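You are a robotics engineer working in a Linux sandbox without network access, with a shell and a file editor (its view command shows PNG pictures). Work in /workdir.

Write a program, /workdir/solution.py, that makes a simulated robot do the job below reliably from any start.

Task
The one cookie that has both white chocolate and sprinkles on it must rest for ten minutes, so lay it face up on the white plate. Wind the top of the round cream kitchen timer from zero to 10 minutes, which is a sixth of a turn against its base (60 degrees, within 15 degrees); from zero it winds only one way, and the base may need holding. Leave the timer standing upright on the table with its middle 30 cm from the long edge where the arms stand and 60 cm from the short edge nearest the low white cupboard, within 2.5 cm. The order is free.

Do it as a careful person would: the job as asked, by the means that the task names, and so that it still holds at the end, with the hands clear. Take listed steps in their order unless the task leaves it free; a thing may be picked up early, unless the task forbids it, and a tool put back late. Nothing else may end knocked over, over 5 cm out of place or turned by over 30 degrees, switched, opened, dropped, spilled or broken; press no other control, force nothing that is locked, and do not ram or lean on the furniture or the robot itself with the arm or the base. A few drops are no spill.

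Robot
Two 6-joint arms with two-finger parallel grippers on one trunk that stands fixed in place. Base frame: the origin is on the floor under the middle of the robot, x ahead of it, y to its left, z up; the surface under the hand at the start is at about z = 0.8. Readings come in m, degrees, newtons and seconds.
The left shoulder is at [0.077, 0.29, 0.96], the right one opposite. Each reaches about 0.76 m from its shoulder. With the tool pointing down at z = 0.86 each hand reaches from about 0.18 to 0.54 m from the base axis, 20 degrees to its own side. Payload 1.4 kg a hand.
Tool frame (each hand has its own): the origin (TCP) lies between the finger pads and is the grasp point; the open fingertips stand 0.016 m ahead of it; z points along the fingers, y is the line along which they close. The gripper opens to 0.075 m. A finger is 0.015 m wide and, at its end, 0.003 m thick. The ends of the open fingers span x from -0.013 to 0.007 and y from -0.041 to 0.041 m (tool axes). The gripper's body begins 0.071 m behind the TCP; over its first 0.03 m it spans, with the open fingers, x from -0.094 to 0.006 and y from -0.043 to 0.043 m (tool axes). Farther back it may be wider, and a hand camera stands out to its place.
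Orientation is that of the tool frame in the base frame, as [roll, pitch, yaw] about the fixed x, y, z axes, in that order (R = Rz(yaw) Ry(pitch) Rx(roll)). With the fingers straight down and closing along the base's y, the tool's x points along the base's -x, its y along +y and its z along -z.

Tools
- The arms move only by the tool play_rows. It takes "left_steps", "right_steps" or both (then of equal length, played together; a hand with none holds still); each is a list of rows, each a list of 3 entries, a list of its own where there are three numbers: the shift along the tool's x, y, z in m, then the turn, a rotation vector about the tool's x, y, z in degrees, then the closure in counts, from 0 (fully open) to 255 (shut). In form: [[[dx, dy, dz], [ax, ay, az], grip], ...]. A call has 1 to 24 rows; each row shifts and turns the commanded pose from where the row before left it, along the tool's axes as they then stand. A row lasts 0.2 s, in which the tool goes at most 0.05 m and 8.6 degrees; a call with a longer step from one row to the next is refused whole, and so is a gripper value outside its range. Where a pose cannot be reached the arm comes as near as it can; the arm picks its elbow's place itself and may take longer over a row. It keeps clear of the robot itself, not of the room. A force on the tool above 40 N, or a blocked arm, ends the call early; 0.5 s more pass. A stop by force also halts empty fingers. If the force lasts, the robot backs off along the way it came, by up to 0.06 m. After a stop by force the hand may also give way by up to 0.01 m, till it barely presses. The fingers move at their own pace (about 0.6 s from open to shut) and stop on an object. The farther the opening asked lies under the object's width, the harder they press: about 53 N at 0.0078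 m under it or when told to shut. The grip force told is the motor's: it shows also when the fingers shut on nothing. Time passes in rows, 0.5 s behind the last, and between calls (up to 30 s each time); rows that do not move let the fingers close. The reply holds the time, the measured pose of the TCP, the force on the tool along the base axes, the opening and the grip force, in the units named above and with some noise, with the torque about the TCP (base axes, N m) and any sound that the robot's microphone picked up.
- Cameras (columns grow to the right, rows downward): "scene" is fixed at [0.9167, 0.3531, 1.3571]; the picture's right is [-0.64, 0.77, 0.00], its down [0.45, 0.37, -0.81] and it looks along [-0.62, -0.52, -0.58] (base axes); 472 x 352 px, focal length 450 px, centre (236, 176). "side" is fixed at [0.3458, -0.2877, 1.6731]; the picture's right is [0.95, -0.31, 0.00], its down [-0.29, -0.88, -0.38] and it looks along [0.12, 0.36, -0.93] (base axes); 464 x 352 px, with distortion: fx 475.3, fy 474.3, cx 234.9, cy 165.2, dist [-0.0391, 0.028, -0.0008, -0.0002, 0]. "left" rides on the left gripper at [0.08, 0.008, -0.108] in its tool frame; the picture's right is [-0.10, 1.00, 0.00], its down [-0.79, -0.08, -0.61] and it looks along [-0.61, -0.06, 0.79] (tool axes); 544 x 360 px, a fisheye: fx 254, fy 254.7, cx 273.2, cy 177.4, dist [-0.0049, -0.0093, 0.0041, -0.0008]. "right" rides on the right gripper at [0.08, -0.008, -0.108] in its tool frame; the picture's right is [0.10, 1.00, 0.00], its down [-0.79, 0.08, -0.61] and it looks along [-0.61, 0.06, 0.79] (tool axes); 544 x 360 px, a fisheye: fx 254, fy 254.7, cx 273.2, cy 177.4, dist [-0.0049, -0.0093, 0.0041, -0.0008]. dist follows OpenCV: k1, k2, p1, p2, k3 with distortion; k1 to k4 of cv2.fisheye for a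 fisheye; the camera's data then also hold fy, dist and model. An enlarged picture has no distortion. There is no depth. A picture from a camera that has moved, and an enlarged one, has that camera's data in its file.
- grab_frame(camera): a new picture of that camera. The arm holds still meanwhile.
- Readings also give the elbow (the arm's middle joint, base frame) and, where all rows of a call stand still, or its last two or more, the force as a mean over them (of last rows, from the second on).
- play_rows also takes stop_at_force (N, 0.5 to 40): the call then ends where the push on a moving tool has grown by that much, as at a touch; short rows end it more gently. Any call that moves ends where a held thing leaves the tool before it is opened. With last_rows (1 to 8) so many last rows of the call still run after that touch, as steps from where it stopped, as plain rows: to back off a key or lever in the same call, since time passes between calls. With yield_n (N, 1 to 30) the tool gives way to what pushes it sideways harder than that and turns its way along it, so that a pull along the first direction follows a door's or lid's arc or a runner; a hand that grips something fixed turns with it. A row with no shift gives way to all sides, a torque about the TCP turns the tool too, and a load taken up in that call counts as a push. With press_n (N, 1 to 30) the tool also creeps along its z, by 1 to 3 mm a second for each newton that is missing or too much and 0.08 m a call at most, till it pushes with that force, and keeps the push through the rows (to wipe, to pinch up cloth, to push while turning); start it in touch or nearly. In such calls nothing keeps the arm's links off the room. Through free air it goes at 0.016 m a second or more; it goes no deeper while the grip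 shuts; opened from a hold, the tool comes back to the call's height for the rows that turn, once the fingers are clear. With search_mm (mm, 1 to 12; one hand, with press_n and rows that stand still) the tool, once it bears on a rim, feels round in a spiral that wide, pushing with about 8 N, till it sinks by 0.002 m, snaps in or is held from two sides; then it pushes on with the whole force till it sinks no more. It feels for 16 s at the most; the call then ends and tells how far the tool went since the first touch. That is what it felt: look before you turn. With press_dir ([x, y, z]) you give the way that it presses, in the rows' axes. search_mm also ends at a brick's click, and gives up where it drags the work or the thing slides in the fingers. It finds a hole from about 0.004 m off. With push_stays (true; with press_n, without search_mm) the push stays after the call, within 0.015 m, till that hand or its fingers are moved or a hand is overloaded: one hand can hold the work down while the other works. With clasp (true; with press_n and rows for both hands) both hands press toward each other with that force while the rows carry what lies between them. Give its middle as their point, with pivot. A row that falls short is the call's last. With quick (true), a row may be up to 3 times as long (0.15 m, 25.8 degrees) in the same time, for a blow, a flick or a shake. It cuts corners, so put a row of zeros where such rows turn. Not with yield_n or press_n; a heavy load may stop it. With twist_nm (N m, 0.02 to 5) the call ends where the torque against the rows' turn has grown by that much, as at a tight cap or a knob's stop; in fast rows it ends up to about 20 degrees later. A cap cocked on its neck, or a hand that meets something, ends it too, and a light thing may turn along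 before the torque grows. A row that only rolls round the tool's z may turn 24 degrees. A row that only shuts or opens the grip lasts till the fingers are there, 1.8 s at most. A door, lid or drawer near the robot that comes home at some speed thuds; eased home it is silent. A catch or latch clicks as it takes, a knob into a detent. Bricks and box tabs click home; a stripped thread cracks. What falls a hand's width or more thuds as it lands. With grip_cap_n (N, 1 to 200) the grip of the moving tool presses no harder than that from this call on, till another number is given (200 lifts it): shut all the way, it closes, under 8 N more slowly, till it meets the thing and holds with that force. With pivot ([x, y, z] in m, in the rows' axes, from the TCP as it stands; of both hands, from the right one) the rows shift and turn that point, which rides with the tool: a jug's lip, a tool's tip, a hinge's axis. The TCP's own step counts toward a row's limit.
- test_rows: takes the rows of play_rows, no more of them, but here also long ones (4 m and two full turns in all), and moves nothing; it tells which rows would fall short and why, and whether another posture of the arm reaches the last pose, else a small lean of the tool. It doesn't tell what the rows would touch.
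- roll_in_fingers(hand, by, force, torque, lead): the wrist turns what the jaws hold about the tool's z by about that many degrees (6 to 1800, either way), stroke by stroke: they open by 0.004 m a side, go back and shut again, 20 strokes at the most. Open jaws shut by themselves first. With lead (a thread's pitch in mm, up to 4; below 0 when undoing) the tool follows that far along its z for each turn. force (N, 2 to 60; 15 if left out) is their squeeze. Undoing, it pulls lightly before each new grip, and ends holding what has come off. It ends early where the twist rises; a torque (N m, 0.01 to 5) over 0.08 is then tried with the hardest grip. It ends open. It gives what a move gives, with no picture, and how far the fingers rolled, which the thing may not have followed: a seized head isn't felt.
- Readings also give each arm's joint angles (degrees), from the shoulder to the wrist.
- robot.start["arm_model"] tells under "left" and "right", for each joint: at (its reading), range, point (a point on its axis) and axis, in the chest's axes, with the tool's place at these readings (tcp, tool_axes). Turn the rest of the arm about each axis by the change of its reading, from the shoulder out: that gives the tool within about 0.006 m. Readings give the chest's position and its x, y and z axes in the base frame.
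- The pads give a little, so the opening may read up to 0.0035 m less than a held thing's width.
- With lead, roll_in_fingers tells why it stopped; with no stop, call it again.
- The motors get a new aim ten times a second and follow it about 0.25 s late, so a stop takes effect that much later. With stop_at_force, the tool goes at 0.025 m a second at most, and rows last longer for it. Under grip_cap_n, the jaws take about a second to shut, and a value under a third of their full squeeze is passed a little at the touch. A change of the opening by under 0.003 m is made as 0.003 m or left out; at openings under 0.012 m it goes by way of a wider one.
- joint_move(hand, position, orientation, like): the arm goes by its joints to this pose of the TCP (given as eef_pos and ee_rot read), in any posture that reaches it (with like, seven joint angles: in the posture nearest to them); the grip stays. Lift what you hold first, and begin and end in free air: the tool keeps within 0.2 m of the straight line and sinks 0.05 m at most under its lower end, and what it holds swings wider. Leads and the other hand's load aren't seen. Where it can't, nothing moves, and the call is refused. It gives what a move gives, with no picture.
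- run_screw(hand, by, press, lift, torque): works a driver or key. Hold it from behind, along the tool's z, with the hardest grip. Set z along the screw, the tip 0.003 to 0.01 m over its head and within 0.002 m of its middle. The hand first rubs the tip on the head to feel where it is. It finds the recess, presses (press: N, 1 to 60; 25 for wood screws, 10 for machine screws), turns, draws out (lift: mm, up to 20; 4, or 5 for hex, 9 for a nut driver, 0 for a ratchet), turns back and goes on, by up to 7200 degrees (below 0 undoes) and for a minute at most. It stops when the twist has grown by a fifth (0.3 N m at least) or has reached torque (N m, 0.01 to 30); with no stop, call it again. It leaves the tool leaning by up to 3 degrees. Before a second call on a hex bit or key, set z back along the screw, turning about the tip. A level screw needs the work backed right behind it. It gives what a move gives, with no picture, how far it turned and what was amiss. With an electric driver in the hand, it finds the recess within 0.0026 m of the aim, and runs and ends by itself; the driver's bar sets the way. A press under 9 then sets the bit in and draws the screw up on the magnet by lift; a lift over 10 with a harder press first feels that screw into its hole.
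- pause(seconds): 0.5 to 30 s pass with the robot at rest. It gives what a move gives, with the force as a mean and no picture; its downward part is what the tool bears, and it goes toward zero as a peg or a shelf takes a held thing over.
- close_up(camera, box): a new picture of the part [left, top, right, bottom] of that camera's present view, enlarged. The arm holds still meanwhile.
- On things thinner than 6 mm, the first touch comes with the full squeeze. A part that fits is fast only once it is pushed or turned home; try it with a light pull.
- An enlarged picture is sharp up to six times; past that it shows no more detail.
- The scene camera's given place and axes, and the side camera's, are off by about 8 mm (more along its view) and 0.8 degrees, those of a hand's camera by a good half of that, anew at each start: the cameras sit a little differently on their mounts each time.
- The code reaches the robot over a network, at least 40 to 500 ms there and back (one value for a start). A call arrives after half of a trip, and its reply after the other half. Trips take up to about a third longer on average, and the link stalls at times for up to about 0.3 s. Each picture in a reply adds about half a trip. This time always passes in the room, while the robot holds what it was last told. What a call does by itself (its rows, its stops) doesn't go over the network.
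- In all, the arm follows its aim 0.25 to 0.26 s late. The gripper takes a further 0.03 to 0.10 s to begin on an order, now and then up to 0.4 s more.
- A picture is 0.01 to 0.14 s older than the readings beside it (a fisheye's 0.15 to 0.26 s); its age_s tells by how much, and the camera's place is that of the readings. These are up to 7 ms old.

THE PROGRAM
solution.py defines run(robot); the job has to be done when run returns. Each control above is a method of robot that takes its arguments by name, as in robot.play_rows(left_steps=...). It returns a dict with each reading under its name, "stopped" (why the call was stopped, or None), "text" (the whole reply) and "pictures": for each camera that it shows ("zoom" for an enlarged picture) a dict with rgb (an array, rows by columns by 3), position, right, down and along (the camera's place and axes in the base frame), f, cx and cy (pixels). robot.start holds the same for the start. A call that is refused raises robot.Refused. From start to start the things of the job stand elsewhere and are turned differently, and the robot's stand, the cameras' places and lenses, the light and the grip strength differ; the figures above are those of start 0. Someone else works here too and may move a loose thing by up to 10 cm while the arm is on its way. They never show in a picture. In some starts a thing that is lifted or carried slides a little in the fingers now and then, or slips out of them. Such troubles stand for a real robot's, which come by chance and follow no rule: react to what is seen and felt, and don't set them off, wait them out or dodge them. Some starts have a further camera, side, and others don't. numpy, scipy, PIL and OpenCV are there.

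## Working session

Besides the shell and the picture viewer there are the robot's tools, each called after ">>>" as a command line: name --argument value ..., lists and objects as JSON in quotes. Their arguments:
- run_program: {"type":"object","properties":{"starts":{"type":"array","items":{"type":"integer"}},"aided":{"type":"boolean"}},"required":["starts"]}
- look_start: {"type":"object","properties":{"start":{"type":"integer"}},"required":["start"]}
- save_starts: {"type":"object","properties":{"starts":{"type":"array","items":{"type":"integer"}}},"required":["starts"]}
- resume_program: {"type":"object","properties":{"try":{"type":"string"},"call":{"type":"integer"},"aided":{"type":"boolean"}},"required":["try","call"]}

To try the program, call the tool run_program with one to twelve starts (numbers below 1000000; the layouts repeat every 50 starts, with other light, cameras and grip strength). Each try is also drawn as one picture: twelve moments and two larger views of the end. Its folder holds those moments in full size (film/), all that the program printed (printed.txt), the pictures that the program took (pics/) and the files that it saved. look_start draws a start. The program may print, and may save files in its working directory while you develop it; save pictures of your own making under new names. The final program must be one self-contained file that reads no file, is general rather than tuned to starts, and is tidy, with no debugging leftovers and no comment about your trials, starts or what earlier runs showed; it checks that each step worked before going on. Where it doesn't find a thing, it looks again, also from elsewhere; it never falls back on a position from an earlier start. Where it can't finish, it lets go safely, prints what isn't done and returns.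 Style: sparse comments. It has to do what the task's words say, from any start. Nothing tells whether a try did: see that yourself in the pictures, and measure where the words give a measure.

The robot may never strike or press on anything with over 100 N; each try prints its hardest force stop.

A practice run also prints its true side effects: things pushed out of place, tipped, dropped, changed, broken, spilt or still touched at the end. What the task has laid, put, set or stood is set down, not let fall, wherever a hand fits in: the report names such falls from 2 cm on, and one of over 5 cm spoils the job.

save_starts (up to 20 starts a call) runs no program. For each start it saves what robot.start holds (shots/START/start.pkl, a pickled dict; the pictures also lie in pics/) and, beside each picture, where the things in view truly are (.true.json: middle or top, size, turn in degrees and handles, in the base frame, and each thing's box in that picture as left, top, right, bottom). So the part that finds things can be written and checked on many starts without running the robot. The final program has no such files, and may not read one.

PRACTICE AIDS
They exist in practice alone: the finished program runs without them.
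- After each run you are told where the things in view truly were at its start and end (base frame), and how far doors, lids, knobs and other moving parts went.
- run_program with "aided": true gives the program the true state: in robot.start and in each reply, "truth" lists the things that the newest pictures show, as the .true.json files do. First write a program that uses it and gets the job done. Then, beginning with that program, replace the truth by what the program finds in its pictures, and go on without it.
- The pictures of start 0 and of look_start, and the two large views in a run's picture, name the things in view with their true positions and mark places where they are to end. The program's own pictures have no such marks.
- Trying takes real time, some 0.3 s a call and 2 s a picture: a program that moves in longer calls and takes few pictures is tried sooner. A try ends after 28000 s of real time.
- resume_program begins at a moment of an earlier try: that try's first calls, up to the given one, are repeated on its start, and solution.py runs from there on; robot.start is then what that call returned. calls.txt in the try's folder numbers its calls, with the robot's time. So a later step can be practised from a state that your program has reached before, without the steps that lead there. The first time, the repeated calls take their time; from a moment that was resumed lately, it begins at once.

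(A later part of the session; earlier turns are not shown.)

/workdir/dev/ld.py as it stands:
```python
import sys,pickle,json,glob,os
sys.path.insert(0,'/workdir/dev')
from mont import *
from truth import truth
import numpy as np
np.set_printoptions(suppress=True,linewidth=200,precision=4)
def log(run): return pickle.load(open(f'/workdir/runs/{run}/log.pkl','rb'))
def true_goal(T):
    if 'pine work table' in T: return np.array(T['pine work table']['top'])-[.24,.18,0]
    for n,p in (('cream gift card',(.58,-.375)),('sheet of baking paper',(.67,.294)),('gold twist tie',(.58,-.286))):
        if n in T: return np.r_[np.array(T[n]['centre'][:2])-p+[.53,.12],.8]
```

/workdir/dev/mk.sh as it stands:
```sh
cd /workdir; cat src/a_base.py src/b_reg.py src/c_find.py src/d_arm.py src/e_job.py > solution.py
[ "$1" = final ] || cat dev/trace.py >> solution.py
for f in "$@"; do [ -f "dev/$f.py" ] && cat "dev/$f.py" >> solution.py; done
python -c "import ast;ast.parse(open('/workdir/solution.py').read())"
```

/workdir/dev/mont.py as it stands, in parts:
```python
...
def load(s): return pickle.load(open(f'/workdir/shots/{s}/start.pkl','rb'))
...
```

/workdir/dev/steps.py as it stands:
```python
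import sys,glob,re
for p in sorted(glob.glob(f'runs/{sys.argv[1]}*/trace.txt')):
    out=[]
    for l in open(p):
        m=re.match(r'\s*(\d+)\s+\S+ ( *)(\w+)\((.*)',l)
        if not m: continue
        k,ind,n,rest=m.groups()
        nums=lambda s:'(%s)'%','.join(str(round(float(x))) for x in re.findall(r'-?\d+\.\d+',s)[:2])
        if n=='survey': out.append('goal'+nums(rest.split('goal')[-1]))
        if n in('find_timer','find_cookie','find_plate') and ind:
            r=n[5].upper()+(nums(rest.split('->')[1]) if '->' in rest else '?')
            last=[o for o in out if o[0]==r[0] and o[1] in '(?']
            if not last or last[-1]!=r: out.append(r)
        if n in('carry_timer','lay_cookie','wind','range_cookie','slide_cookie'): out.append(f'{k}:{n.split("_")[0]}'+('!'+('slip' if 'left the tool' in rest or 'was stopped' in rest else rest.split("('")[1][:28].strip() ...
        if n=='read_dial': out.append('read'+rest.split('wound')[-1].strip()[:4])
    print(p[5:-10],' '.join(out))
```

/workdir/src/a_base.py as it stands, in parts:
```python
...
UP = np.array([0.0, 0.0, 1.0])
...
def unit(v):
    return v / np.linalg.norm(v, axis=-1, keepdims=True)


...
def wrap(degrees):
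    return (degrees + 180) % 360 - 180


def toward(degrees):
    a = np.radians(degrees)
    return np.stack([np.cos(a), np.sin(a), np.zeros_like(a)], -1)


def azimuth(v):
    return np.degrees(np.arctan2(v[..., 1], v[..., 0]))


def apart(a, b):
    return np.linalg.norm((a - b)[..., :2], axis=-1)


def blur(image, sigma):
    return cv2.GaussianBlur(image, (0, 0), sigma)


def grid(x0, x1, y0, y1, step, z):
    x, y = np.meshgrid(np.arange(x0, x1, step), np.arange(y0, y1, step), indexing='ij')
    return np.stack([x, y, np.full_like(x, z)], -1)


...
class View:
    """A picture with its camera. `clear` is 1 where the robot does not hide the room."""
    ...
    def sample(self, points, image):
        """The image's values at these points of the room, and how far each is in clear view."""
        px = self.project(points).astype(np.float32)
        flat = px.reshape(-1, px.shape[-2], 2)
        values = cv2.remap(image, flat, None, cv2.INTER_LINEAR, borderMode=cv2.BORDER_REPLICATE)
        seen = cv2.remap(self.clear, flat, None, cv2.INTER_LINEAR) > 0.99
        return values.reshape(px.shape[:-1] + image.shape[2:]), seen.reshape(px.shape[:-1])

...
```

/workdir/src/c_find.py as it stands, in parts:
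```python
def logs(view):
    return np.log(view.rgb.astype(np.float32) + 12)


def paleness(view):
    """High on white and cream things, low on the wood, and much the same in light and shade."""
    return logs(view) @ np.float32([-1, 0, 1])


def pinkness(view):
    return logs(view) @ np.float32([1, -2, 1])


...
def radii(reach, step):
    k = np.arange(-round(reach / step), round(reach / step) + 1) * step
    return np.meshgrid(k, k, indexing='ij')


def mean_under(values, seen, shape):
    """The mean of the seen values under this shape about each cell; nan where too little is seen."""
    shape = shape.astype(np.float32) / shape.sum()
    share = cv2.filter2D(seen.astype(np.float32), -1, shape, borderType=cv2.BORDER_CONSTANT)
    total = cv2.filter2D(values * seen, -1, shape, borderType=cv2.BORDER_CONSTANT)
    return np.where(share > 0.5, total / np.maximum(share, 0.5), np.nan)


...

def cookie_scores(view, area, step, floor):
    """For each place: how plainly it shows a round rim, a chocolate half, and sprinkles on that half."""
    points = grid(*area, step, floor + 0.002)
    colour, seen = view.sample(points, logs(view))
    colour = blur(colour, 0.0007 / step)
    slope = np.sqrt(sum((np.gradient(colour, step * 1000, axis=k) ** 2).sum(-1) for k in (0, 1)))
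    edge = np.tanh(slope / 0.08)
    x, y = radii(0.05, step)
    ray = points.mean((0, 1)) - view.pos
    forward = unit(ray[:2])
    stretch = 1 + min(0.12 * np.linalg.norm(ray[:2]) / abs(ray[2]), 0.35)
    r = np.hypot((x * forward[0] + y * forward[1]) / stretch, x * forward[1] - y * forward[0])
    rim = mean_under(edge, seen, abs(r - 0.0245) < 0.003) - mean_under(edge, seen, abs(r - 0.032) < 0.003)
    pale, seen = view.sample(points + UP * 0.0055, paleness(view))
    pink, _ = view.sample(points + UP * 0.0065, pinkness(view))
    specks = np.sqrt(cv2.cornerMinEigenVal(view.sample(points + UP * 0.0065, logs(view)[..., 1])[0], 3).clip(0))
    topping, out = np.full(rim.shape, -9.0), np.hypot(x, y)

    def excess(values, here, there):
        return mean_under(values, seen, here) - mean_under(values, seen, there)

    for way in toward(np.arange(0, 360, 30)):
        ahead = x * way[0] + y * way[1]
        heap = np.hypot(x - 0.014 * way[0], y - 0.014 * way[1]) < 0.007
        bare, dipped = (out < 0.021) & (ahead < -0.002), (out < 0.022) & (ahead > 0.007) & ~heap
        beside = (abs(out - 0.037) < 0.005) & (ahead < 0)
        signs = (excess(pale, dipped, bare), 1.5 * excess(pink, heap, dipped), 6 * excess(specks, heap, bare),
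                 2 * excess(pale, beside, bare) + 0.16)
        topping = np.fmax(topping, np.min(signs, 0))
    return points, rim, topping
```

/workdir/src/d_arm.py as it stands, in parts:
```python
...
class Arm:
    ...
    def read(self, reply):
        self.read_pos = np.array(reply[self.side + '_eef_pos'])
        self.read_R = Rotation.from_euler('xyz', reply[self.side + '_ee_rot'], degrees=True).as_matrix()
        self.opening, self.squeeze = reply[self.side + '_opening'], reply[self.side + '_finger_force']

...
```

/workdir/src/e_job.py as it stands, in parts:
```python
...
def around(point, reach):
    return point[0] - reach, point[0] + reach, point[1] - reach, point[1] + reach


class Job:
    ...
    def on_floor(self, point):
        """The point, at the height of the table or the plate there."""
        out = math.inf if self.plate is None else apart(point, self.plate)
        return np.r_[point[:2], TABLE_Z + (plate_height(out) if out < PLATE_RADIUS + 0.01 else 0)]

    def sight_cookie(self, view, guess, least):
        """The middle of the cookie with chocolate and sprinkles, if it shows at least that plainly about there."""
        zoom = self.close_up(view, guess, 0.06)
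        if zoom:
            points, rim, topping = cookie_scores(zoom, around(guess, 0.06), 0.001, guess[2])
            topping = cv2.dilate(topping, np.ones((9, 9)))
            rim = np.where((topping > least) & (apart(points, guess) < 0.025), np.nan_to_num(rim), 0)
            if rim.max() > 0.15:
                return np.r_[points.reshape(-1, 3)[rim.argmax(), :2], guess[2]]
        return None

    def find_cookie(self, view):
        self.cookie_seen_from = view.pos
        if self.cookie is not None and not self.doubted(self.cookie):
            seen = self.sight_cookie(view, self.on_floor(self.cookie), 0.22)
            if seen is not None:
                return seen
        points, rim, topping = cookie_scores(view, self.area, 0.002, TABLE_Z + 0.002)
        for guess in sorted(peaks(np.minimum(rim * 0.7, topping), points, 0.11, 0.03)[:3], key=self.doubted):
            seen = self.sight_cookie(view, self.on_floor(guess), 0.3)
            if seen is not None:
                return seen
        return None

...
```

```bash
cd /workdir && python - <<'EOF'
p='src/c_find.py'; s=open(p).read()
old=s[s.index('def cookie_scores'):s.index('    pale, seen = view.sample(points + UP * 0.0055, paleness(view))')]
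new='''def outlines(view, points, step):
    """How plain an edge lies at each of these points, and which of them are in view."""
    colour, seen = view.sample(points, logs(view))
    colour = blur(colour, 0.0007 / step)
    slope = np.sqrt(sum((np.gradient(colour, step * 1000, axis=k) ** 2).sum(-1) for k in (0, 1)))
    return np.tanh(slope / 0.08), seen


def cookie_ring(ray, x, y, radius):
    """A ring about a cookie, whose thickness makes it look longer along the line of sight."""
    forward = unit(ray[:2])
    stretch = 1 + min(0.12 * np.linalg.norm(ray[:2]) / abs(ray[2]), 0.35)
    r = np.hypot((x * forward[0] + y * forward[1]) / stretch, x * forward[1] - y * forward[0])
    return abs(r - radius) < 0.003


def cookie_likeness(view, middle):
    """How well the face fits a drawing of it, times how plain the outline is where it is faintest."""
    x, y = radii(0.036, 0.001)
    points = middle + np.dstack([x, y, np.full_like(x, 0.002)])
    edge, seen = outlines(view, points, 0.001)
    rim, bearing = cookie_ring(middle - view.pos, x, y, 0.0245), azimuth(points - middle)
    faintest = min((edge * seen)[rim & (abs(wrap(bearing - way)) < 23)].mean() for way in range(0, 360, 45))
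    colours = np.dstack([paleness(view), pinkness(view), logs(view)[..., 1]])
    face = blur(view.sample(points + UP * 0.0055, colours)[0], 1.5)[10:-10, 10:-10]
    x, y = radii(0.021, 0.001)
    fits, disc = [], np.float32(np.hypot(x, y) < 0.021)
    for way in toward(np.arange(0, 360, 15)):
        dipped = np.clip((x * way[0] + y * way[1] - 0.001) / 0.004, 0, 1)
        heap = np.exp(-(np.hypot(x - 0.014 * way[0], y - 0.014 * way[1]) / 0.008) ** 2)
        drawing = np.float32(np.dstack([dipped, heap]) @ [[0.42, 0.17, 0], [0.25, 0.45, -0.2]])
        fits.append(cv2.matchTemplate(face, drawing, cv2.TM_CCOEFF_NORMED, mask=disc))
    return np.nan_to_num(fits, posinf=0).max() * faintest


def cookie_scores(view, area, step, floor):
    """For each place: how plainly it shows a round rim, a chocolate half, and sprinkles on that half."""
    points = grid(*area, step, floor + 0.002)
    edge, seen = outlines(view, points, step)
    ray, (x, y) = points.mean((0, 1)) - view.pos, radii(0.05, step)
    rim, beyond = (mean_under(edge, seen, cookie_ring(ray, x, y, radius)) for radius in (0.0245, 0.032))
'''
s=s.replace(old,new).replace('    return points, rim, topping','    return points, rim - beyond, topping')
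open(p,'w').write(s)
p='src/e_job.py'; s=open(p).read()
s=s.replace('''    def sight_cookie(self, view, guess, least):
        """The middle of the cookie with chocolate and sprinkles, if it shows at least that plainly about there."""''','''    def sight_cookie(self, view, guess, least, whole=False):
        """The middle of the cookie, if its topping shows that plainly about there (and, if asked, all of it)."""''')
s=s.replace('''            if rim.max() > 0.15:
                return np.r_[points.reshape(-1, 3)[rim.argmax(), :2], guess[2]]
''','''            middle = np.r_[points.reshape(-1, 3)[rim.argmax(), :2], guess[2]]
            if rim.max() > 0.15 and (not whole or cookie_likeness(zoom, middle) > 0.23):
                return middle
''')
s=s.replace('''points, 0.11, 0.03)[:3], key=self.doubted):
            seen = self.sight_cookie(view, self.on_floor(guess), 0.3)''','''points, 0.11, 0.03)[:4], key=self.doubted):
            seen = self.sight_cookie(view, self.on_floor(guess), 0.25, whole=True)''')
open(p,'w').write(s)
EOF
cat > dev/t_ng11.py <<'EOF'
exec(open('/workdir/dev/vw.py').read())
def V(d):
    v=View.__new__(View); v.__dict__.update(d); v.clear=np.ones(v.rgb.shape[:2],np.float32); return v
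R=[r for r in pickle.load(open('dev/negrows.pkl','rb')) if r['top']>0.24]+[r for r in pickle.load(open('dev/posrows.pkl','rb')) if r['least']>0.2][::2]
def one(i):
    r=R[i]; v=V(r['v']); guess=r['guess']
    points, rim, topping = cookie_scores(v, around(guess, 0.06), 0.001, guess[2])
    topping = cv2.dilate(topping, np.ones((9, 9)))
    rim = np.where((topping > 0.25) & (apart(points, guess) < 0.025), np.nan_to_num(rim), 0)
    middle = np.r_[points.reshape(-1, 3)[rim.argmax(), :2], guess[2]]
    return (bool(r['pos']),r['s'],v.camera,round(float(cookie_likeness(v,middle)),2) if rim.max()>0.15 else -1)
import multiprocessing as mp
cv2.setNumThreads(1)
with mp.get_context('fork').Pool(2) as p: res=p.map(one,range(len(R)),8)
print('neg',sorted([r[1:] for r in res if not r[0]],key=lambda r:-r[-1])[:10])
print('scene',sorted([r[1:] for r in res if r[0] and r[2]=='scene'],key=lambda r:r[-1])[:10])
print('hand',sorted([r[1:] for r in res if r[0] and r[2]!='scene'],key=lambda r:r[-1])[:14])
EOF
time python dev/t_ng11.py
```

```text
neg [(173, 'right', 0.21), (101, 'scene', 0.17), (101, 'right', 0.17), (65, 'scene', 0.17), (65, 'right', 0.17), (101, 'right', 0.16), (209, 'scene', 0.14), (35, 'right', 0.14), (65, 'right', 0.14), (71, 'scene', 0.14)]
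scene [('063_start173', 'scene', 0.31), (101, 'scene', 0.35), (178, 'scene', 0.38), ('057_start101', 'scene', 0.39), ('063_start113', 'scene', 0.42), ('054_start53', 'scene', 0.44), (35, 'scene', 0.45), ('063_start180', 'scene', 0.45), ('063_start113', 'scene', 0.46), ('063_start180', 'scene', 0.46)]
hand [(212, 'right', 0.0), (71, 'right', 0.0), (78, 'left', 0.0), (71, 'left', 0.02), (88, 'right', 0.17), (88, 'left', 0.22), (88, 'right', 0.25), (209, 'right', 0.28), (178, 'right', 0.29), (173, 'right', 0.3), (65, 'right', 0.31), (65, 'left', 0.32), (78, 'right', 0.32), (173, 'right', 0.33)]
real	2m19.976s
user	3m18.247s
sys	0m1.660s
```

```bash
cd /workdir && rm -f dev/negrows.pkl dev/posrows.pkl dev/feat.pkl; sh dev/mk.sh; df -h /workdir | tail -1
```

```text
/dev/vda        252G   21G   61G  26% /
```

>>> run_program --starts '[212]'

```text
start 212: the program ran to its end; ended at 392 s after 206 calls; force stops 0; side effects: none; picture: runs/067_start212/film.png
truly, at the start (base frame, m): sprinkled dipped cookie middle [0.424, -0.104, 0.804], turned -99.0 degrees; side plate middle [0.695, -0.188, 0.81], turned 89.0 degrees; dial middle [0.568, 0.002, 0.848], turned to 0.0 degrees (shut 0.0, open 355.0); kitchen timer middle [0.568, 0.002, 0.817], turned -54.0 degrees; pine work table top [0.82, 0.3, 0.8], turned -90.0 degrees; bent silver twist tie middle [0.477, -0.337, 0.801]; small glass bowl of sprinkles middle [0.663, 0.327, 0.815], turned -90.0 degrees; small steel spoon middle [0.706, 0.174, 0.805], turned -102.0 degrees
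truly, at the end (base frame, m): sprinkled dipped cookie middle [0.693, -0.186, 0.81], turned -106.0 degrees; side plate middle [0.695, -0.188, 0.81], turned 89.0 degrees; dial middle [0.582, 0.124, 0.848], turned to 61.9 degrees (shut 0.0, open 355.0); kitchen timer middle [0.582, 0.124, 0.817], turned -64.0 degrees; pine work table top [0.82, 0.3, 0.8], turned -90.0 degrees; bent silver twist tie middle [0.477, -0.337, 0.801]
truly, parts that move: dial turns from 0 (shut) to 355 (open) degrees: 0 at the start, 0 to 64.2 on the way, 61.9 at the end; peg jaw turns from 0 (shut) to 14 (open) degrees: -0 at the start, -0 to -0 on the way, -0 at the end; peg jaw turns from 0 (shut) to 14 (open) degrees: -0 at the start, -0 to -0 on the way, -0 at the end; peg jaw turns from 0 (shut) to 14 (open) degrees: -0 at the start, -0 to -0 on the way, -0 at the end
Done.
```

```bash
cd /workdir && python dev/steps.py 067; grep -n -E "find_cookie|sight_cookie" runs/067_start212/trace.txt | cut -c1-170
```

```text
067_start212 goal(576,124) P(695,-185) T(566,3) C? C(423,-104) 38:carry T(580,122) C? C(423,-102) 98:lay P? P(695,-185) T(580,123) C(692,-186) 166:wind read0 read64 T(580,125)
25: 27  31.4   find_cookie(V6)
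26: 27  31.4     sight_cookie(V6, [702.0, 219.5, 800.0], 0.250)
27: 28  31.4     sight_cookie(V6, [428.0, -102.5, 800.0], 0.250)
30: 32  77.0   find_cookie(V9)
31: 32  77.0     sight_cookie(V9, [692.0, 219.5, 800.0], 0.250)
34: 36  87.2   find_cookie(V10) -> [423.0, -103.5, 800.0]
35: 36  87.2     sight_cookie(V10, [422.0, -102.5, 800.0], 0.250) -> [423.0, -103.5, 800.0]
103: 85 174.5   find_cookie(V19)
104: 85 174.5     sight_cookie(V19, [423.0, -103.5, 800.0], 0.220)
105: 86 174.5     sight_cookie(V19, [428.0, -102.5, 800.0], 0.250)
106: 87 174.5     sight_cookie(V19, [700.0, 219.5, 800.0], 0.250)
109: 91 188.3   find_cookie(V21)
110: 91 188.3     sight_cookie(V21, [423.0, -103.5, 800.0], 0.220)
111: 92 188.3     sight_cookie(V21, [694.0, 219.5, 800.0], 0.250)
114: 96 200.0   find_cookie(V22) -> [423.0, -102.5, 800.0]
115: 96 200.0     sight_cookie(V22, [423.0, -103.5, 800.0], 0.220) -> [423.0, -102.5, 800.0]
128:105 220.0     sight_cookie(V23, [423.0, -102.5, 800.0], 0.180) -> [418.0, -103.5, 800.0]
133:110 228.4     sight_cookie(V24, [423.0, -102.5, 800.0], 0.100) -> [418.0, -102.5, 800.0]
198:165 305.9   find_cookie(V26) -> [691.9, -186.1, 805.0]
199:165 305.9     sight_cookie(V26, [694.9, -185.1, 805.0], 0.220) -> [691.9, -186.1, 805.0]
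261:205 385.6   find_cookie(V38) -> [691.9, -186.1, 805.0]
262:205 385.6     sight_cookie(V38, [691.9, -186.1, 805.0], 0.220) -> [691.9, -186.1, 805.0]
```

View /workdir/runs/067_start212/film.png

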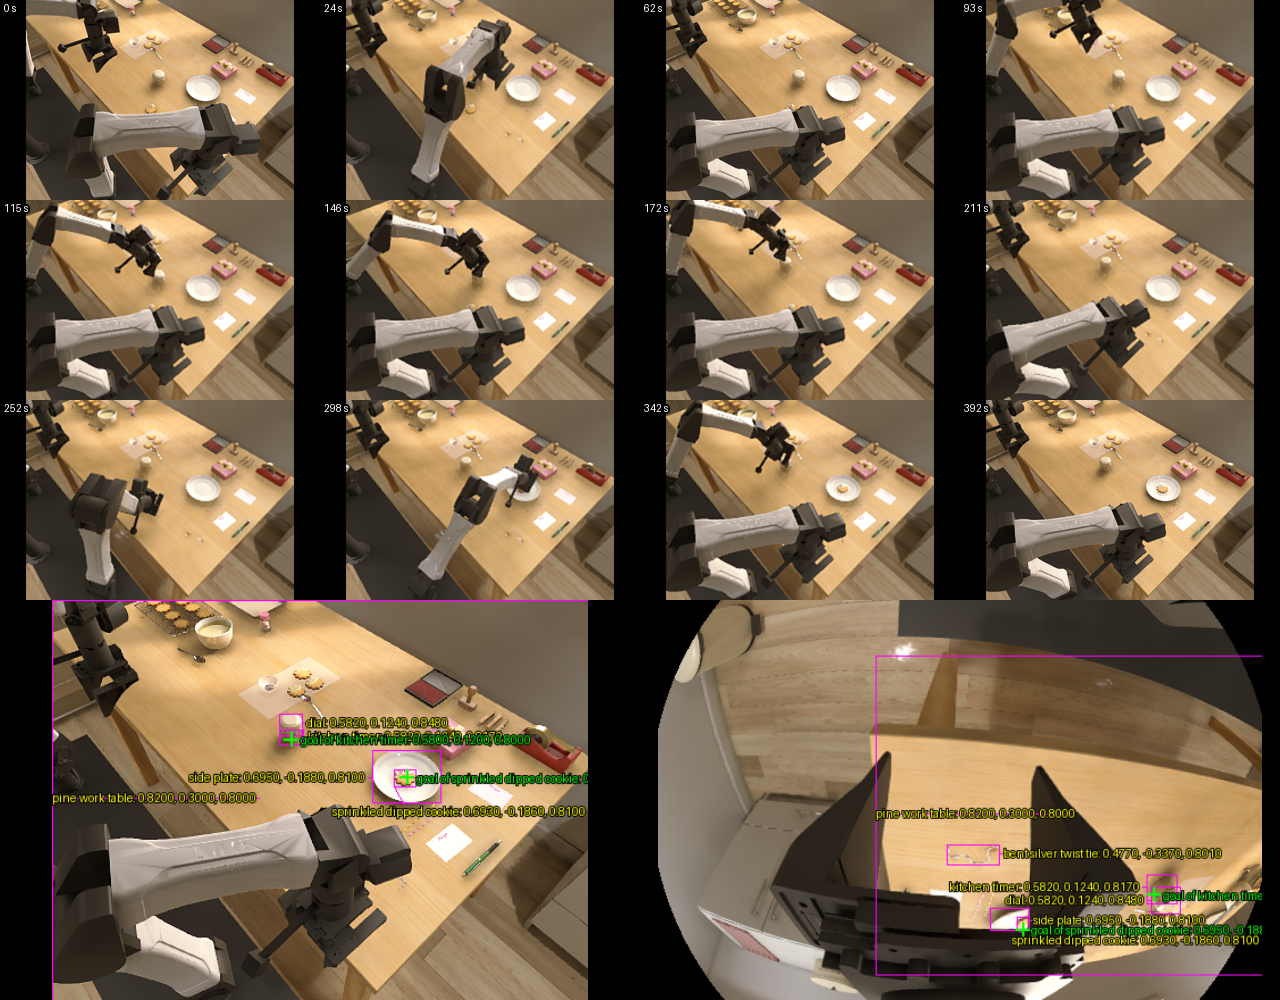

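>>> run_program --starts '[176,103,104,106,107,109,110,112,114,116,117,118]'

```text
start 176: the program ran to its end; ended at 277 s after 174 calls; force stops 0; side effects: none; picture: runs/068_start176/film.png
truly, at the start (base frame, m): sprinkled dipped cookie middle [0.48, -0.165, 0.804], turned -20.0 degrees; side plate middle [0.689, -0.172, 0.81], turned 19.0 degrees; dial middle [0.583, -0.006, 0.848], turned to 0.0 degrees (shut 0.0, open 355.0); kitchen timer middle [0.583, -0.006, 0.817], turned -166.0 degrees; pine work table top [0.82, 0.3, 0.8], turned -90.0 degrees; bent silver twist tie middle [0.477, -0.337, 0.801]; cream gift card middle [0.63, -0.375, 0.8], turned -4.0 degrees; pen middle [0.65, -0.45, 0.805], turned -2.0 degrees
truly, at the end (base frame, m): sprinkled dipped cookie middle [0.698, -0.165, 0.81], turned -26.0 degrees; side plate middle [0.689, -0.172, 0.81], turned 19.0 degrees; dial middle [0.583, 0.117, 0.848], turned to 61.6 degrees (shut 0.0, open 355.0); kitchen timer middle [0.583, 0.117, 0.817], turned -156.0 degrees; pine work table top [0.82, 0.3, 0.8], turned -90.0 degrees; bent silver twist tie middle [0.477, -0.337, 0.801]; cream gift card middle [0.63, -0.375, 0.8], turned -4.0 degrees; pink twist tie middle [0.63, -0.307, 0.801]
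truly, parts that move: dial turns from 0 (shut) to 355 (open) degrees: 0 at the start, 0 to 63.5 on the way, 61.6 at the end; peg jaw turns from 0 (shut) to 14 (open) degrees: -0 at the start, -0 to -0 on the way, -0 at the end
Done.

start 103: the program ran to its end; ended at 321 s after 194 calls; force stops 0; side effects: none; picture: runs/068_start103/film.png
truly, at the start (base frame, m): sprinkled dipped cookie middle [0.336, -0.017, 0.804], turned 85.0 degrees; side plate middle [0.599, -0.107, 0.81], turned 16.0 degrees; dial middle [0.442, 0.095, 0.848], turned to 0.0 degrees (shut 0.0, open 355.0); kitchen timer middle [0.442, 0.095, 0.817], turned 69.0 degrees; pine work table top [0.72, 0.35, 0.8], turned -90.0 degrees; bent silver twist tie middle [0.377, -0.287, 0.801]; gold twist tie middle [0.53, -0.236, 0.801]; pink twist tie middle [0.53, -0.257, 0.801]; cream gift card middle [0.53, -0.325, 0.8], turned -4.0 degrees; small steel spoon middle [0.606, 0.224, 0.805], turned -102.0 degrees; small glass bowl of sprinkles middle [0.563, 0.377, 0.815], turned -90.0 degrees; near right dipped cookie middle [0.615, 0.31, 0.804], turned -90.0 degrees; pen middle [0.55, -0.4, 0.805], turned -2.0 degrees; sheet of baking paper middle [0.62, 0.344, 0.8], its own corners [[0.477, 0.423, 0.8], [0.478, 0.264, 0.8], [0.763, 0.265, 0.8], [0.762, 0.424, 0.8]], 100% lying open
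truly, at the end (base frame, m): sprinkled dipped cookie middle [0.6, -0.106, 0.81], turned 79.0 degrees; side plate middle [0.599, -0.107, 0.81], turned 16.0 degrees; dial middle [0.481, 0.175, 0.848], turned to 63.3 degrees (shut 0.0, open 355.0); kitchen timer middle [0.481, 0.175, 0.817], turned -170.0 degrees; pine work table top [0.72, 0.35, 0.8], turned -90.0 degrees; bent silver twist tie middle [0.377, -0.287, 0.801]; cream gift card middle [0.53, -0.325, 0.8], turned -4.0 degrees; small glass bowl of sprinkles middle [0.563, 0.377, 0.815], turned -90.0 degrees; pen middle [0.55, -0.4, 0.805], turned -2.0 degrees; pink twist tie middle [0.53, -0.257, 0.801]; gold twist tie middle [0.53, -0.236, 0.801]; stirring spoon middle [0.475, 0.68, 0.807], turned -82.0 degrees; near right dipped cookie middle [0.615, 0.31, 0.804], turned -90.0 degrees; sheet of baking paper middle [0.62, 0.344, 0.8], its own corners [[0.477, 0.423, 0.8], [0.478, 0.264, 0.8], [0.763, 0.265, 0.8], [0.762, 0.424, 0.8]], 100% lying open
truly, parts that move: dial turns from 0 (shut) to 355 (open) degrees: 0 at the start, 0 to 65.1 on the way, 63.3 at the end
Looking again: the cookie is no longer where it was.
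Done.

start 104: the program ran to its end; ended at 310 s after 180 calls; force stops 0; side effects: none; picture: runs/068_start104/film.png
truly, at the start (base frame, m): sprinkled dipped cookie middle [0.402, -0.034, 0.804], turned 8.0 degrees; side plate middle [0.586, -0.118, 0.81], turned 6.0 degrees; dial middle [0.663, 0.039, 0.848], turned to 0.0 degrees (shut 0.0, open 355.0); kitchen timer middle [0.663, 0.039, 0.817], turned 42.0 degrees; pine work table top [0.77, 0.35, 0.8], turned -90.0 degrees; bent silver twist tie middle [0.427, -0.287, 0.801]; gold twist tie middle [0.58, -0.236, 0.801]; pink twist tie middle [0.58, -0.257, 0.801]; cream gift card middle [0.58, -0.325, 0.8], turned -4.0 degrees; small steel spoon middle [0.656, 0.224, 0.805], turned -102.0 degrees; pen middle [0.6, -0.4, 0.805], turned -2.0 degrees; small glass bowl of sprinkles middle [0.613, 0.377, 0.815], turned -90.0 degrees
truly, at the end (base frame, m): sprinkled dipped cookie middle [0.583, -0.126, 0.81], turned 0.0 degrees; side plate middle [0.586, -0.118, 0.81], turned 6.0 degrees; dial middle [0.536, 0.173, 0.848], turned to 61.9 degrees (shut 0.0, open 355.0); kitchen timer middle [0.536, 0.173, 0.817], turned -30.0 degrees; pine work table top [0.77, 0.35, 0.8], turned -90.0 degrees; bent silver twist tie middle [0.427, -0.287, 0.801]; cream gift card middle [0.58, -0.325, 0.8], turned -4.0 degrees; pen middle [0.6, -0.4, 0.805], turned -2.0 degrees; small glass bowl of sprinkles middle [0.613, 0.377, 0.815], turned -90.0 degrees; pink twist tie middle [0.58, -0.257, 0.801]; gold twist tie middle [0.58, -0.236, 0.801]
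truly, parts that move: dial turns from 0 (shut) to 355 (open) degrees: 0 at the start, 0 to 64.2 on the way, 61.9 at the end; peg jaw turns from 0 (shut) to 14 (open) degrees: -0 at the start, -0 to -0 on the way, -0 at the end
Done.

start 106: the program ran to its end; ended at 299 s after 186 calls; force stops 0; side effects: none; picture: runs/068_start106/film.png
truly, at the start (base frame, m): sprinkled dipped cookie middle [0.36, 0.008, 0.804], turned 2.0 degrees; side plate middle [0.526, -0.109, 0.81], turned 10.0 degrees; dial middle [0.502, 0.099, 0.848], turned to 0.0 degrees (shut 0.0, open 355.0); kitchen timer middle [0.502, 0.099, 0.817], turned -87.0 degrees; pine work table top [0.77, 0.35, 0.8], turned -90.0 degrees; bent silver twist tie middle [0.427, -0.287, 0.801]; gold twist tie middle [0.58, -0.236, 0.801]; pink twist tie middle [0.58, -0.257, 0.801]; small steel spoon middle [0.656, 0.224, 0.805], turned -102.0 degrees; small glass bowl of sprinkles middle [0.613, 0.377, 0.815], turned -90.0 degrees; near right dipped cookie middle [0.665, 0.31, 0.804], turned -90.0 degrees; cream gift card middle [0.58, -0.325, 0.8], turned -4.0 degrees; sheet of baking paper middle [0.67, 0.344, 0.8], its own corners [[0.527, 0.423, 0.8], [0.528, 0.264, 0.8], [0.813, 0.265, 0.8], [0.812, 0.424, 0.8]], 100% lying open
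truly, at the end (base frame, m): sprinkled dipped cookie middle [0.524, -0.107, 0.81], turned -12.0 degrees; side plate middle [0.526, -0.109, 0.81], turned 10.0 degrees; dial middle [0.53, 0.167, 0.848], turned to 63.3 degrees (shut 0.0, open 355.0); kitchen timer middle [0.53, 0.167, 0.817], turned -73.0 degrees; pine work table top [0.77, 0.35, 0.8], turned -90.0 degrees; bent silver twist tie middle [0.427, -0.287, 0.801]; cream gift card middle [0.58, -0.325, 0.8], turned -4.0 degrees; pen middle [0.6, -0.4, 0.805], turned -2.0 degrees; pink twist tie middle [0.58, -0.257, 0.801]; gold twist tie middle [0.58, -0.236, 0.801]; small glass bowl of sprinkles middle [0.613, 0.377, 0.815], turned -90.0 degrees
truly, parts that move: dial turns from 0 (shut) to 355 (open) degrees: 0 at the start, 0 to 65.1 on the way, 63.3 at the end
Looking again: the timer is no longer where it was.
Done.

start 107: the program ran to its end; ended at 388 s after 209 calls; force stops 0; side effects: none; picture: runs/068_start107/film.png
truly, at the start (base frame, m): sprinkled dipped cookie middle [0.378, -0.089, 0.804], turned 174.0 degrees; side plate middle [0.625, -0.053, 0.81], turned -64.0 degrees; dial middle [0.679, 0.124, 0.848], turned to 0.0 degrees (shut 0.0, open 355.0); kitchen timer middle [0.679, 0.124, 0.817], turned 145.0 degrees; pine work table top [0.77, 0.4, 0.8], turned -90.0 degrees; bent silver twist tie middle [0.427, -0.237, 0.801]; gold twist tie middle [0.58, -0.186, 0.801]; pink twist tie middle [0.58, -0.207, 0.801]; cream gift card middle [0.58, -0.275, 0.8], turned -4.0 degrees; pen middle [0.6, -0.35, 0.805], turned -2.0 degrees; small steel spoon middle [0.656, 0.274, 0.805], turned -102.0 degrees
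truly, at the end (base frame, m): sprinkled dipped cookie middle [0.633, -0.052, 0.81], turned 165.0 degrees; side plate middle [0.625, -0.053, 0.81], turned -64.0 degrees; dial middle [0.535, 0.213, 0.848], turned to 62.2 degrees (shut 0.0, open 355.0); kitchen timer middle [0.535, 0.213, 0.817], turned -152.0 degrees; pine work table top [0.77, 0.4, 0.8], turned -90.0 degrees; bent silver twist tie middle [0.427, -0.237, 0.801]; pen middle [0.6, -0.35, 0.805], turned -2.0 degrees; cream gift card middle [0.58, -0.275, 0.8], turned -4.0 degrees; small glass bowl of sprinkles middle [0.613, 0.427, 0.815], turned -90.0 degrees; pink twist tie middle [0.58, -0.207, 0.801]; gold twist tie middle [0.58, -0.186, 0.801]
truly, parts that move: dial turns from 0 (shut) to 355 (open) degrees: 0 at the start, 0 to 64.3 on the way, 62.2 at the end
Looking again: the left arm was stopped: stopped in row 4 (left hand): the held thing left the tool; the commanded pose is now the measured one.
Done.

start 109: the program ran to its end; ended at 328 s after 196 calls; force stops 0; side effects: none; picture: runs/068_start109/film.png
truly, at the start (base frame, m): sprinkled dipped cookie middle [0.493, -0.162, 0.804], turned -55.0 degrees; side plate middle [0.664, -0.114, 0.81], turned 78.0 degrees; dial middle [0.53, 0.126, 0.848], turned to 0.0 degrees (shut 0.0, open 355.0); kitchen timer middle [0.53, 0.126, 0.817], turned -107.0 degrees; pine work table top [0.82, 0.35, 0.8], turned -90.0 degrees; bent silver twist tie middle [0.477, -0.287, 0.801]; pen middle [0.65, -0.4, 0.805], turned -2.0 degrees; cream gift card middle [0.63, -0.325, 0.8], turned -4.0 degrees
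truly, at the end (base frame, m): sprinkled dipped cookie middle [0.665, -0.11, 0.81], turned -55.0 degrees; side plate middle [0.664, -0.114, 0.81], turned 78.0 degrees; dial middle [0.584, 0.172, 0.848], turned to 62.0 degrees (shut 0.0, open 355.0); kitchen timer middle [0.584, 0.172, 0.817], turned -93.0 degrees; pine work table top [0.82, 0.35, 0.8], turned -90.0 degrees; bent silver twist tie middle [0.477, -0.287, 0.801]
truly, parts that move: dial turns from 0 (shut) to 355 (open) degrees: 0 at the start, 0 to 64 on the way, 62 at the end
Looking again: the timer is no longer where it was.
Done.

start 110: the program ran to its end; ended at 304 s after 176 calls; force stops 0; side effects: none; picture: runs/068_start110/film.png
truly, at the start (base frame, m): sprinkled dipped cookie middle [0.33, -0.052, 0.804], turned 93.0 degrees; side plate middle [0.588, -0.115, 0.81], turned 165.0 degrees; dial middle [0.439, -0.004, 0.848], turned to 0.0 degrees (shut 0.0, open 355.0); kitchen timer middle [0.439, -0.004, 0.817], turned 176.0 degrees; pine work table top [0.72, 0.35, 0.8], turned -90.0 degrees; bent silver twist tie middle [0.377, -0.287, 0.801]; gold twist tie middle [0.53, -0.236, 0.801]; pink twist tie middle [0.53, -0.256, 0.801]; cream gift card middle [0.53, -0.325, 0.8], turned -4.0 degrees; small steel spoon middle [0.606, 0.224, 0.805], turned -102.0 degrees; small glass bowl of sprinkles middle [0.563, 0.377, 0.815], turned -90.0 degrees; near right dipped cookie middle [0.615, 0.31, 0.804], turned -90.0 degrees; pen middle [0.55, -0.4, 0.805], turned -2.0 degrees; sheet of baking paper middle [0.62, 0.344, 0.8], its own corners [[0.477, 0.424, 0.8], [0.478, 0.265, 0.8], [0.763, 0.265, 0.8], [0.762, 0.424, 0.8]], 100% lying open; far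 right dipped cookie middle [0.68, 0.301, 0.804], turned -90.0 degrees
truly, at the end (base frame, m): sprinkled dipped cookie middle [0.585, -0.114, 0.81], turned 80.0 degrees; side plate middle [0.588, -0.115, 0.81], turned 165.0 degrees; dial middle [0.483, 0.169, 0.848], turned to 63.0 degrees (shut 0.0, open 355.0); kitchen timer middle [0.483, 0.169, 0.817], turned -153.0 degrees; pine work table top [0.72, 0.35, 0.8], turned -90.0 degrees; bent silver twist tie middle [0.377, -0.287, 0.801]; cream gift card middle [0.53, -0.325, 0.8], turned -4.0 degrees; pen middle [0.55, -0.4, 0.805], turned -2.0 degrees; pink twist tie middle [0.53, -0.256, 0.801]; small glass bowl of sprinkles middle [0.563, 0.377, 0.815], turned -90.0 degrees; gold twist tie middle [0.53, -0.236, 0.801]; stirring spoon middle [0.475, 0.68, 0.807], turned -82.0 degrees; near right dipped cookie middle [0.615, 0.31, 0.804], turned -90.0 degrees; sheet of baking paper middle [0.62, 0.344, 0.8], its own corners [[0.477, 0.424, 0.8], [0.478, 0.265, 0.8], [0.763, 0.265, 0.8], [0.762, 0.424, 0.8]], 100% lying open; small steel spoon middle [0.606, 0.224, 0.805], turned -102.0 degrees
truly, parts that move: dial turns from 0 (shut) to 355 (open) degrees: 0 at the start, 0 to 65 on the way, 63 at the end; peg jaw turns from 0 (shut) to 14 (open) degrees: -0 at the start, -0 to -0 on the way, -0 at the end
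Done.

start 112: the program ran to its end; ended at 281 s after 178 calls; force stops 0; side effects: none; picture: runs/068_start112/film.png
truly, at the start (base frame, m): sprinkled dipped cookie middle [0.424, -0.104, 0.804], turned -99.0 degrees; side plate middle [0.695, -0.188, 0.81], turned 89.0 degrees; dial middle [0.568, 0.002, 0.848], turned to 0.0 degrees (shut 0.0, open 355.0); kitchen timer middle [0.568, 0.002, 0.817], turned -54.0 degrees; pine work table top [0.82, 0.3, 0.8], turned -90.0 degrees; bent silver twist tie middle [0.477, -0.337, 0.801]; gold twist tie middle [0.63, -0.286, 0.801]; pink twist tie middle [0.63, -0.307, 0.801]
truly, at the end (base frame, m): sprinkled dipped cookie middle [0.699, -0.187, 0.81], turned -107.0 degrees; side plate middle [0.695, -0.188, 0.81], turned 89.0 degrees; dial middle [0.582, 0.118, 0.848], turned to 62.4 degrees (shut 0.0, open 355.0); kitchen timer middle [0.582, 0.118, 0.817], turned -67.0 degrees; pine work table top [0.82, 0.3, 0.8], turned -90.0 degrees; bent silver twist tie middle [0.477, -0.337, 0.801]; cream gift card middle [0.63, -0.375, 0.8], turned -4.0 degrees
truly, parts that move: dial turns from 0 (shut) to 355 (open) degrees: 0 at the start, 0 to 64.4 on the way, 62.4 at the end
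Done.

start 114: the program ran to its end; ended at 325 s after 207 calls; force stops 0; side effects: none; picture: runs/068_start114/film.png
truly, at the start (base frame, m): sprinkled dipped cookie middle [0.421, 0.056, 0.804], turned 59.0 degrees; side plate middle [0.605, 0.003, 0.81], turned 86.0 degrees; dial middle [0.726, 0.143, 0.848], turned to 0.0 degrees (shut 0.0, open 355.0); kitchen timer middle [0.726, 0.143, 0.817], turned 8.0 degrees; pine work table top [0.82, 0.4, 0.8], turned -90.0 degrees; bent silver twist tie middle [0.477, -0.237, 0.801]; gold twist tie middle [0.63, -0.186, 0.801]; pink twist tie middle [0.63, -0.207, 0.801]; small steel spoon middle [0.706, 0.274, 0.805], turned -102.0 degrees; small glass bowl of sprinkles middle [0.663, 0.427, 0.815], turned -90.0 degrees
truly, at the end (base frame, m): sprinkled dipped cookie middle [0.602, 0.002, 0.81], turned 63.0 degrees; side plate middle [0.605, 0.003, 0.81], turned 86.0 degrees; dial middle [0.584, 0.219, 0.848], turned to 62.1 degrees (shut 0.0, open 355.0); kitchen timer middle [0.584, 0.219, 0.817], turned -40.0 degrees; pine work table top [0.82, 0.4, 0.8], turned -90.0 degrees; bent silver twist tie middle [0.477, -0.237, 0.801]
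truly, parts that move: dial turns from 0 (shut) to 355 (open) degrees: 0 at the start, 0 to 64.4 on the way, 62.1 at the end
Looking again: the cookie is no longer where it was.
Done.

start 116: the program ran to its end; ended at 310 s after 198 calls; force stops 0; side effects: none; picture: runs/068_start116/film.png
truly, at the start (base frame, m): sprinkled dipped cookie middle [0.403, -0.199, 0.804], turned 85.0 degrees; side plate middle [0.623, -0.118, 0.81], turned -2.0 degrees; dial middle [0.528, 0.02, 0.848], turned to 0.0 degrees (shut 0.0, open 355.0); kitchen timer middle [0.528, 0.02, 0.817], turned -13.0 degrees; pine work table top [0.77, 0.3, 0.8], turned -90.0 degrees; bent silver twist tie middle [0.427, -0.337, 0.801]; pen middle [0.6, -0.45, 0.805], turned -2.0 degrees; cream gift card middle [0.58, -0.375, 0.8], turned -4.0 degrees; small steel spoon middle [0.656, 0.174, 0.805], turned -102.0 degrees; small glass bowl of sprinkles middle [0.613, 0.327, 0.815], turned -90.0 degrees; pink twist tie middle [0.58, -0.307, 0.801]; gold twist tie middle [0.58, -0.286, 0.801]; near right dipped cookie middle [0.665, 0.26, 0.804], turned -90.0 degrees; sheet of baking paper middle [0.67, 0.294, 0.8], its own corners [[0.527, 0.373, 0.8], [0.528, 0.214, 0.8], [0.813, 0.215, 0.8], [0.812, 0.374, 0.8]], 100% lying open
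truly, at the end (base frame, m): sprinkled dipped cookie middle [0.627, -0.113, 0.81], turned 88.0 degrees; side plate middle [0.623, -0.118, 0.81], turned -2.0 degrees; dial middle [0.535, 0.118, 0.848], turned to 62.2 degrees (shut 0.0, open 355.0); kitchen timer middle [0.535, 0.118, 0.817], turned -58.0 degrees; pine work table top [0.77, 0.3, 0.8], turned -90.0 degrees; bent silver twist tie middle [0.427, -0.337, 0.801]; cream gift card middle [0.58, -0.375, 0.8], turned -4.0 degrees; pink twist tie middle [0.58, -0.307, 0.801]; gold twist tie middle [0.58, -0.286, 0.801]; stirring spoon middle [0.525, 0.63, 0.807], turned -82.0 degrees; pen middle [0.6, -0.45, 0.805], turned -2.0 degrees; small glass bowl of sprinkles middle [0.613, 0.327, 0.815], turned -90.0 degrees
truly, parts that move: dial turns from 0 (shut) to 355 (open) degrees: 0 at the start, 0 to 64.3 on the way, 62.2 at the end
Looking again: the timer is no longer where it was.
Done.

start 117: the program ran to its end; ended at 318 s after 178 calls; force stops 0; side effects: none; picture: runs/068_start117/film.png
truly, at the start (base frame, m): sprinkled dipped cookie middle [0.336, 0.053, 0.804], turned -148.0 degrees; side plate middle [0.585, -0.065, 0.81], turned 173.0 degrees; dial middle [0.627, 0.097, 0.848], turned to 0.0 degrees (shut 0.0, open 355.0); kitchen timer middle [0.627, 0.097, 0.817], turned -95.0 degrees; pine work table top [0.72, 0.4, 0.8], turned -90.0 degrees; bent silver twist tie middle [0.377, -0.237, 0.801]; gold twist tie middle [0.53, -0.186, 0.801]; small steel spoon middle [0.606, 0.274, 0.805], turned -102.0 degrees; pink twist tie middle [0.53, -0.207, 0.801]; small glass bowl of sprinkles middle [0.563, 0.427, 0.815], turned -90.0 degrees; near right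 dipped cookie middle [0.615, 0.36, 0.804], turned -90.0 degrees; cream gift card middle [0.53, -0.275, 0.8], turned -4.0 degrees; sheet of baking paper middle [0.62, 0.394, 0.8], its own corners [[0.477, 0.473, 0.8], [0.478, 0.314, 0.8], [0.763, 0.315, 0.8], [0.762, 0.474, 0.8]], 100% lying open; far right dipped cookie middle [0.68, 0.351, 0.804], turned -90.0 degrees; pen middle [0.55, -0.35, 0.805], turned -2.0 degrees
truly, at the end (base frame, m): sprinkled dipped cookie middle [0.592, -0.061, 0.81], turned -156.0 degrees; side plate middle [0.584, -0.066, 0.81], turned 172.0 degrees; dial middle [0.487, 0.219, 0.848], turned to 60.6 degrees (shut 0.0, open 355.0); kitchen timer middle [0.487, 0.219, 0.817], turned -86.0 degrees; pine work table top [0.72, 0.4, 0.8], turned -90.0 degrees; bent silver twist tie middle [0.377, -0.237, 0.801]; pen middle [0.55, -0.35, 0.805], turned -2.0 degrees; cream gift card middle [0.53, -0.275, 0.8], turned -4.0 degrees; small glass bowl of sprinkles middle [0.563, 0.427, 0.815], turned -90.0 degrees; pink twist tie middle [0.53, -0.207, 0.801]; gold twist tie middle [0.53, -0.186, 0.801]; near right dipped cookie middle [0.615, 0.36, 0.804], turned -90.0 degrees; small steel spoon middle [0.606, 0.274, 0.805], turned -102.0 degrees
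truly, parts that move: dial turns from 0 (shut) to 355 (open) degrees: 0 at the start, 0 to 62.9 on the way, 60.6 at the end
Done.

start 118: the program ran to its end; ended at 307 s after 189 calls; force stops 0; side effects: none; picture: runs/068_start118/film.png
truly, at the start (base frame, m): sprinkled dipped cookie middle [0.37, -0.018, 0.804], turned -164.0 degrees; side plate middle [0.597, -0.162, 0.81], turned 51.0 degrees; dial middle [0.663, 0.017, 0.848], turned to 0.0 degrees (shut 0.0, open 355.0); kitchen timer middle [0.663, 0.017, 0.817], turned -140.0 degrees; pine work table top [0.77, 0.3, 0.8], turned -90.0 degrees; bent silver twist tie middle [0.427, -0.337, 0.801]; gold twist tie middle [0.58, -0.286, 0.801]; pink twist tie middle [0.58, -0.307, 0.801]; small glass bowl of sprinkles middle [0.613, 0.327, 0.815], turned -90.0 degrees; small steel spoon middle [0.656, 0.174, 0.805], turned -102.0 degrees; cream gift card middle [0.58, -0.375, 0.8], turned -4.0 degrees; near right dipped cookie middle [0.665, 0.26, 0.804], turned -90.0 degrees; sheet of baking paper middle [0.67, 0.294, 0.8], its own corners [[0.527, 0.373, 0.8], [0.528, 0.214, 0.8], [0.813, 0.215, 0.8], [0.812, 0.374, 0.8]], 100% lying open
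truly, at the end (base frame, m): sprinkled dipped cookie middle [0.6, -0.161, 0.81], turned -172.0 degrees; side plate middle [0.597, -0.163, 0.81], turned 50.0 degrees; dial middle [0.533, 0.117, 0.848], turned to 63.1 degrees (shut 0.0, open 355.0); kitchen timer middle [0.533, 0.117, 0.817], turned -136.0 degrees; pine work table top [0.77, 0.3, 0.8], turned -90.0 degrees; bent silver twist tie middle [0.427, -0.337, 0.801]; cream gift card middle [0.58, -0.375, 0.8], turned -4.0 degrees; pink twist tie middle [0.58, -0.307, 0.801]; gold twist tie middle [0.58, -0.286, 0.801]; pen middle [0.6, -0.45, 0.805], turned -2.0 degrees; stirring spoon middle [0.525, 0.63, 0.807], turned -82.0 degrees; small glass bowl of sprinkles middle [0.613, 0.327, 0.815], turned -90.0 degrees
truly, parts that move: dial turns from 0 (shut) to 355 (open) degrees: 0 at the start, 0 to 64.8 on the way, 63.1 at the end; peg jaw turns from 0 (shut) to 14 (open) degrees: -0 at the start, -0 to -0 on the way, -0 at the end
Looking again: the timer is no longer where it was.
Done.
```

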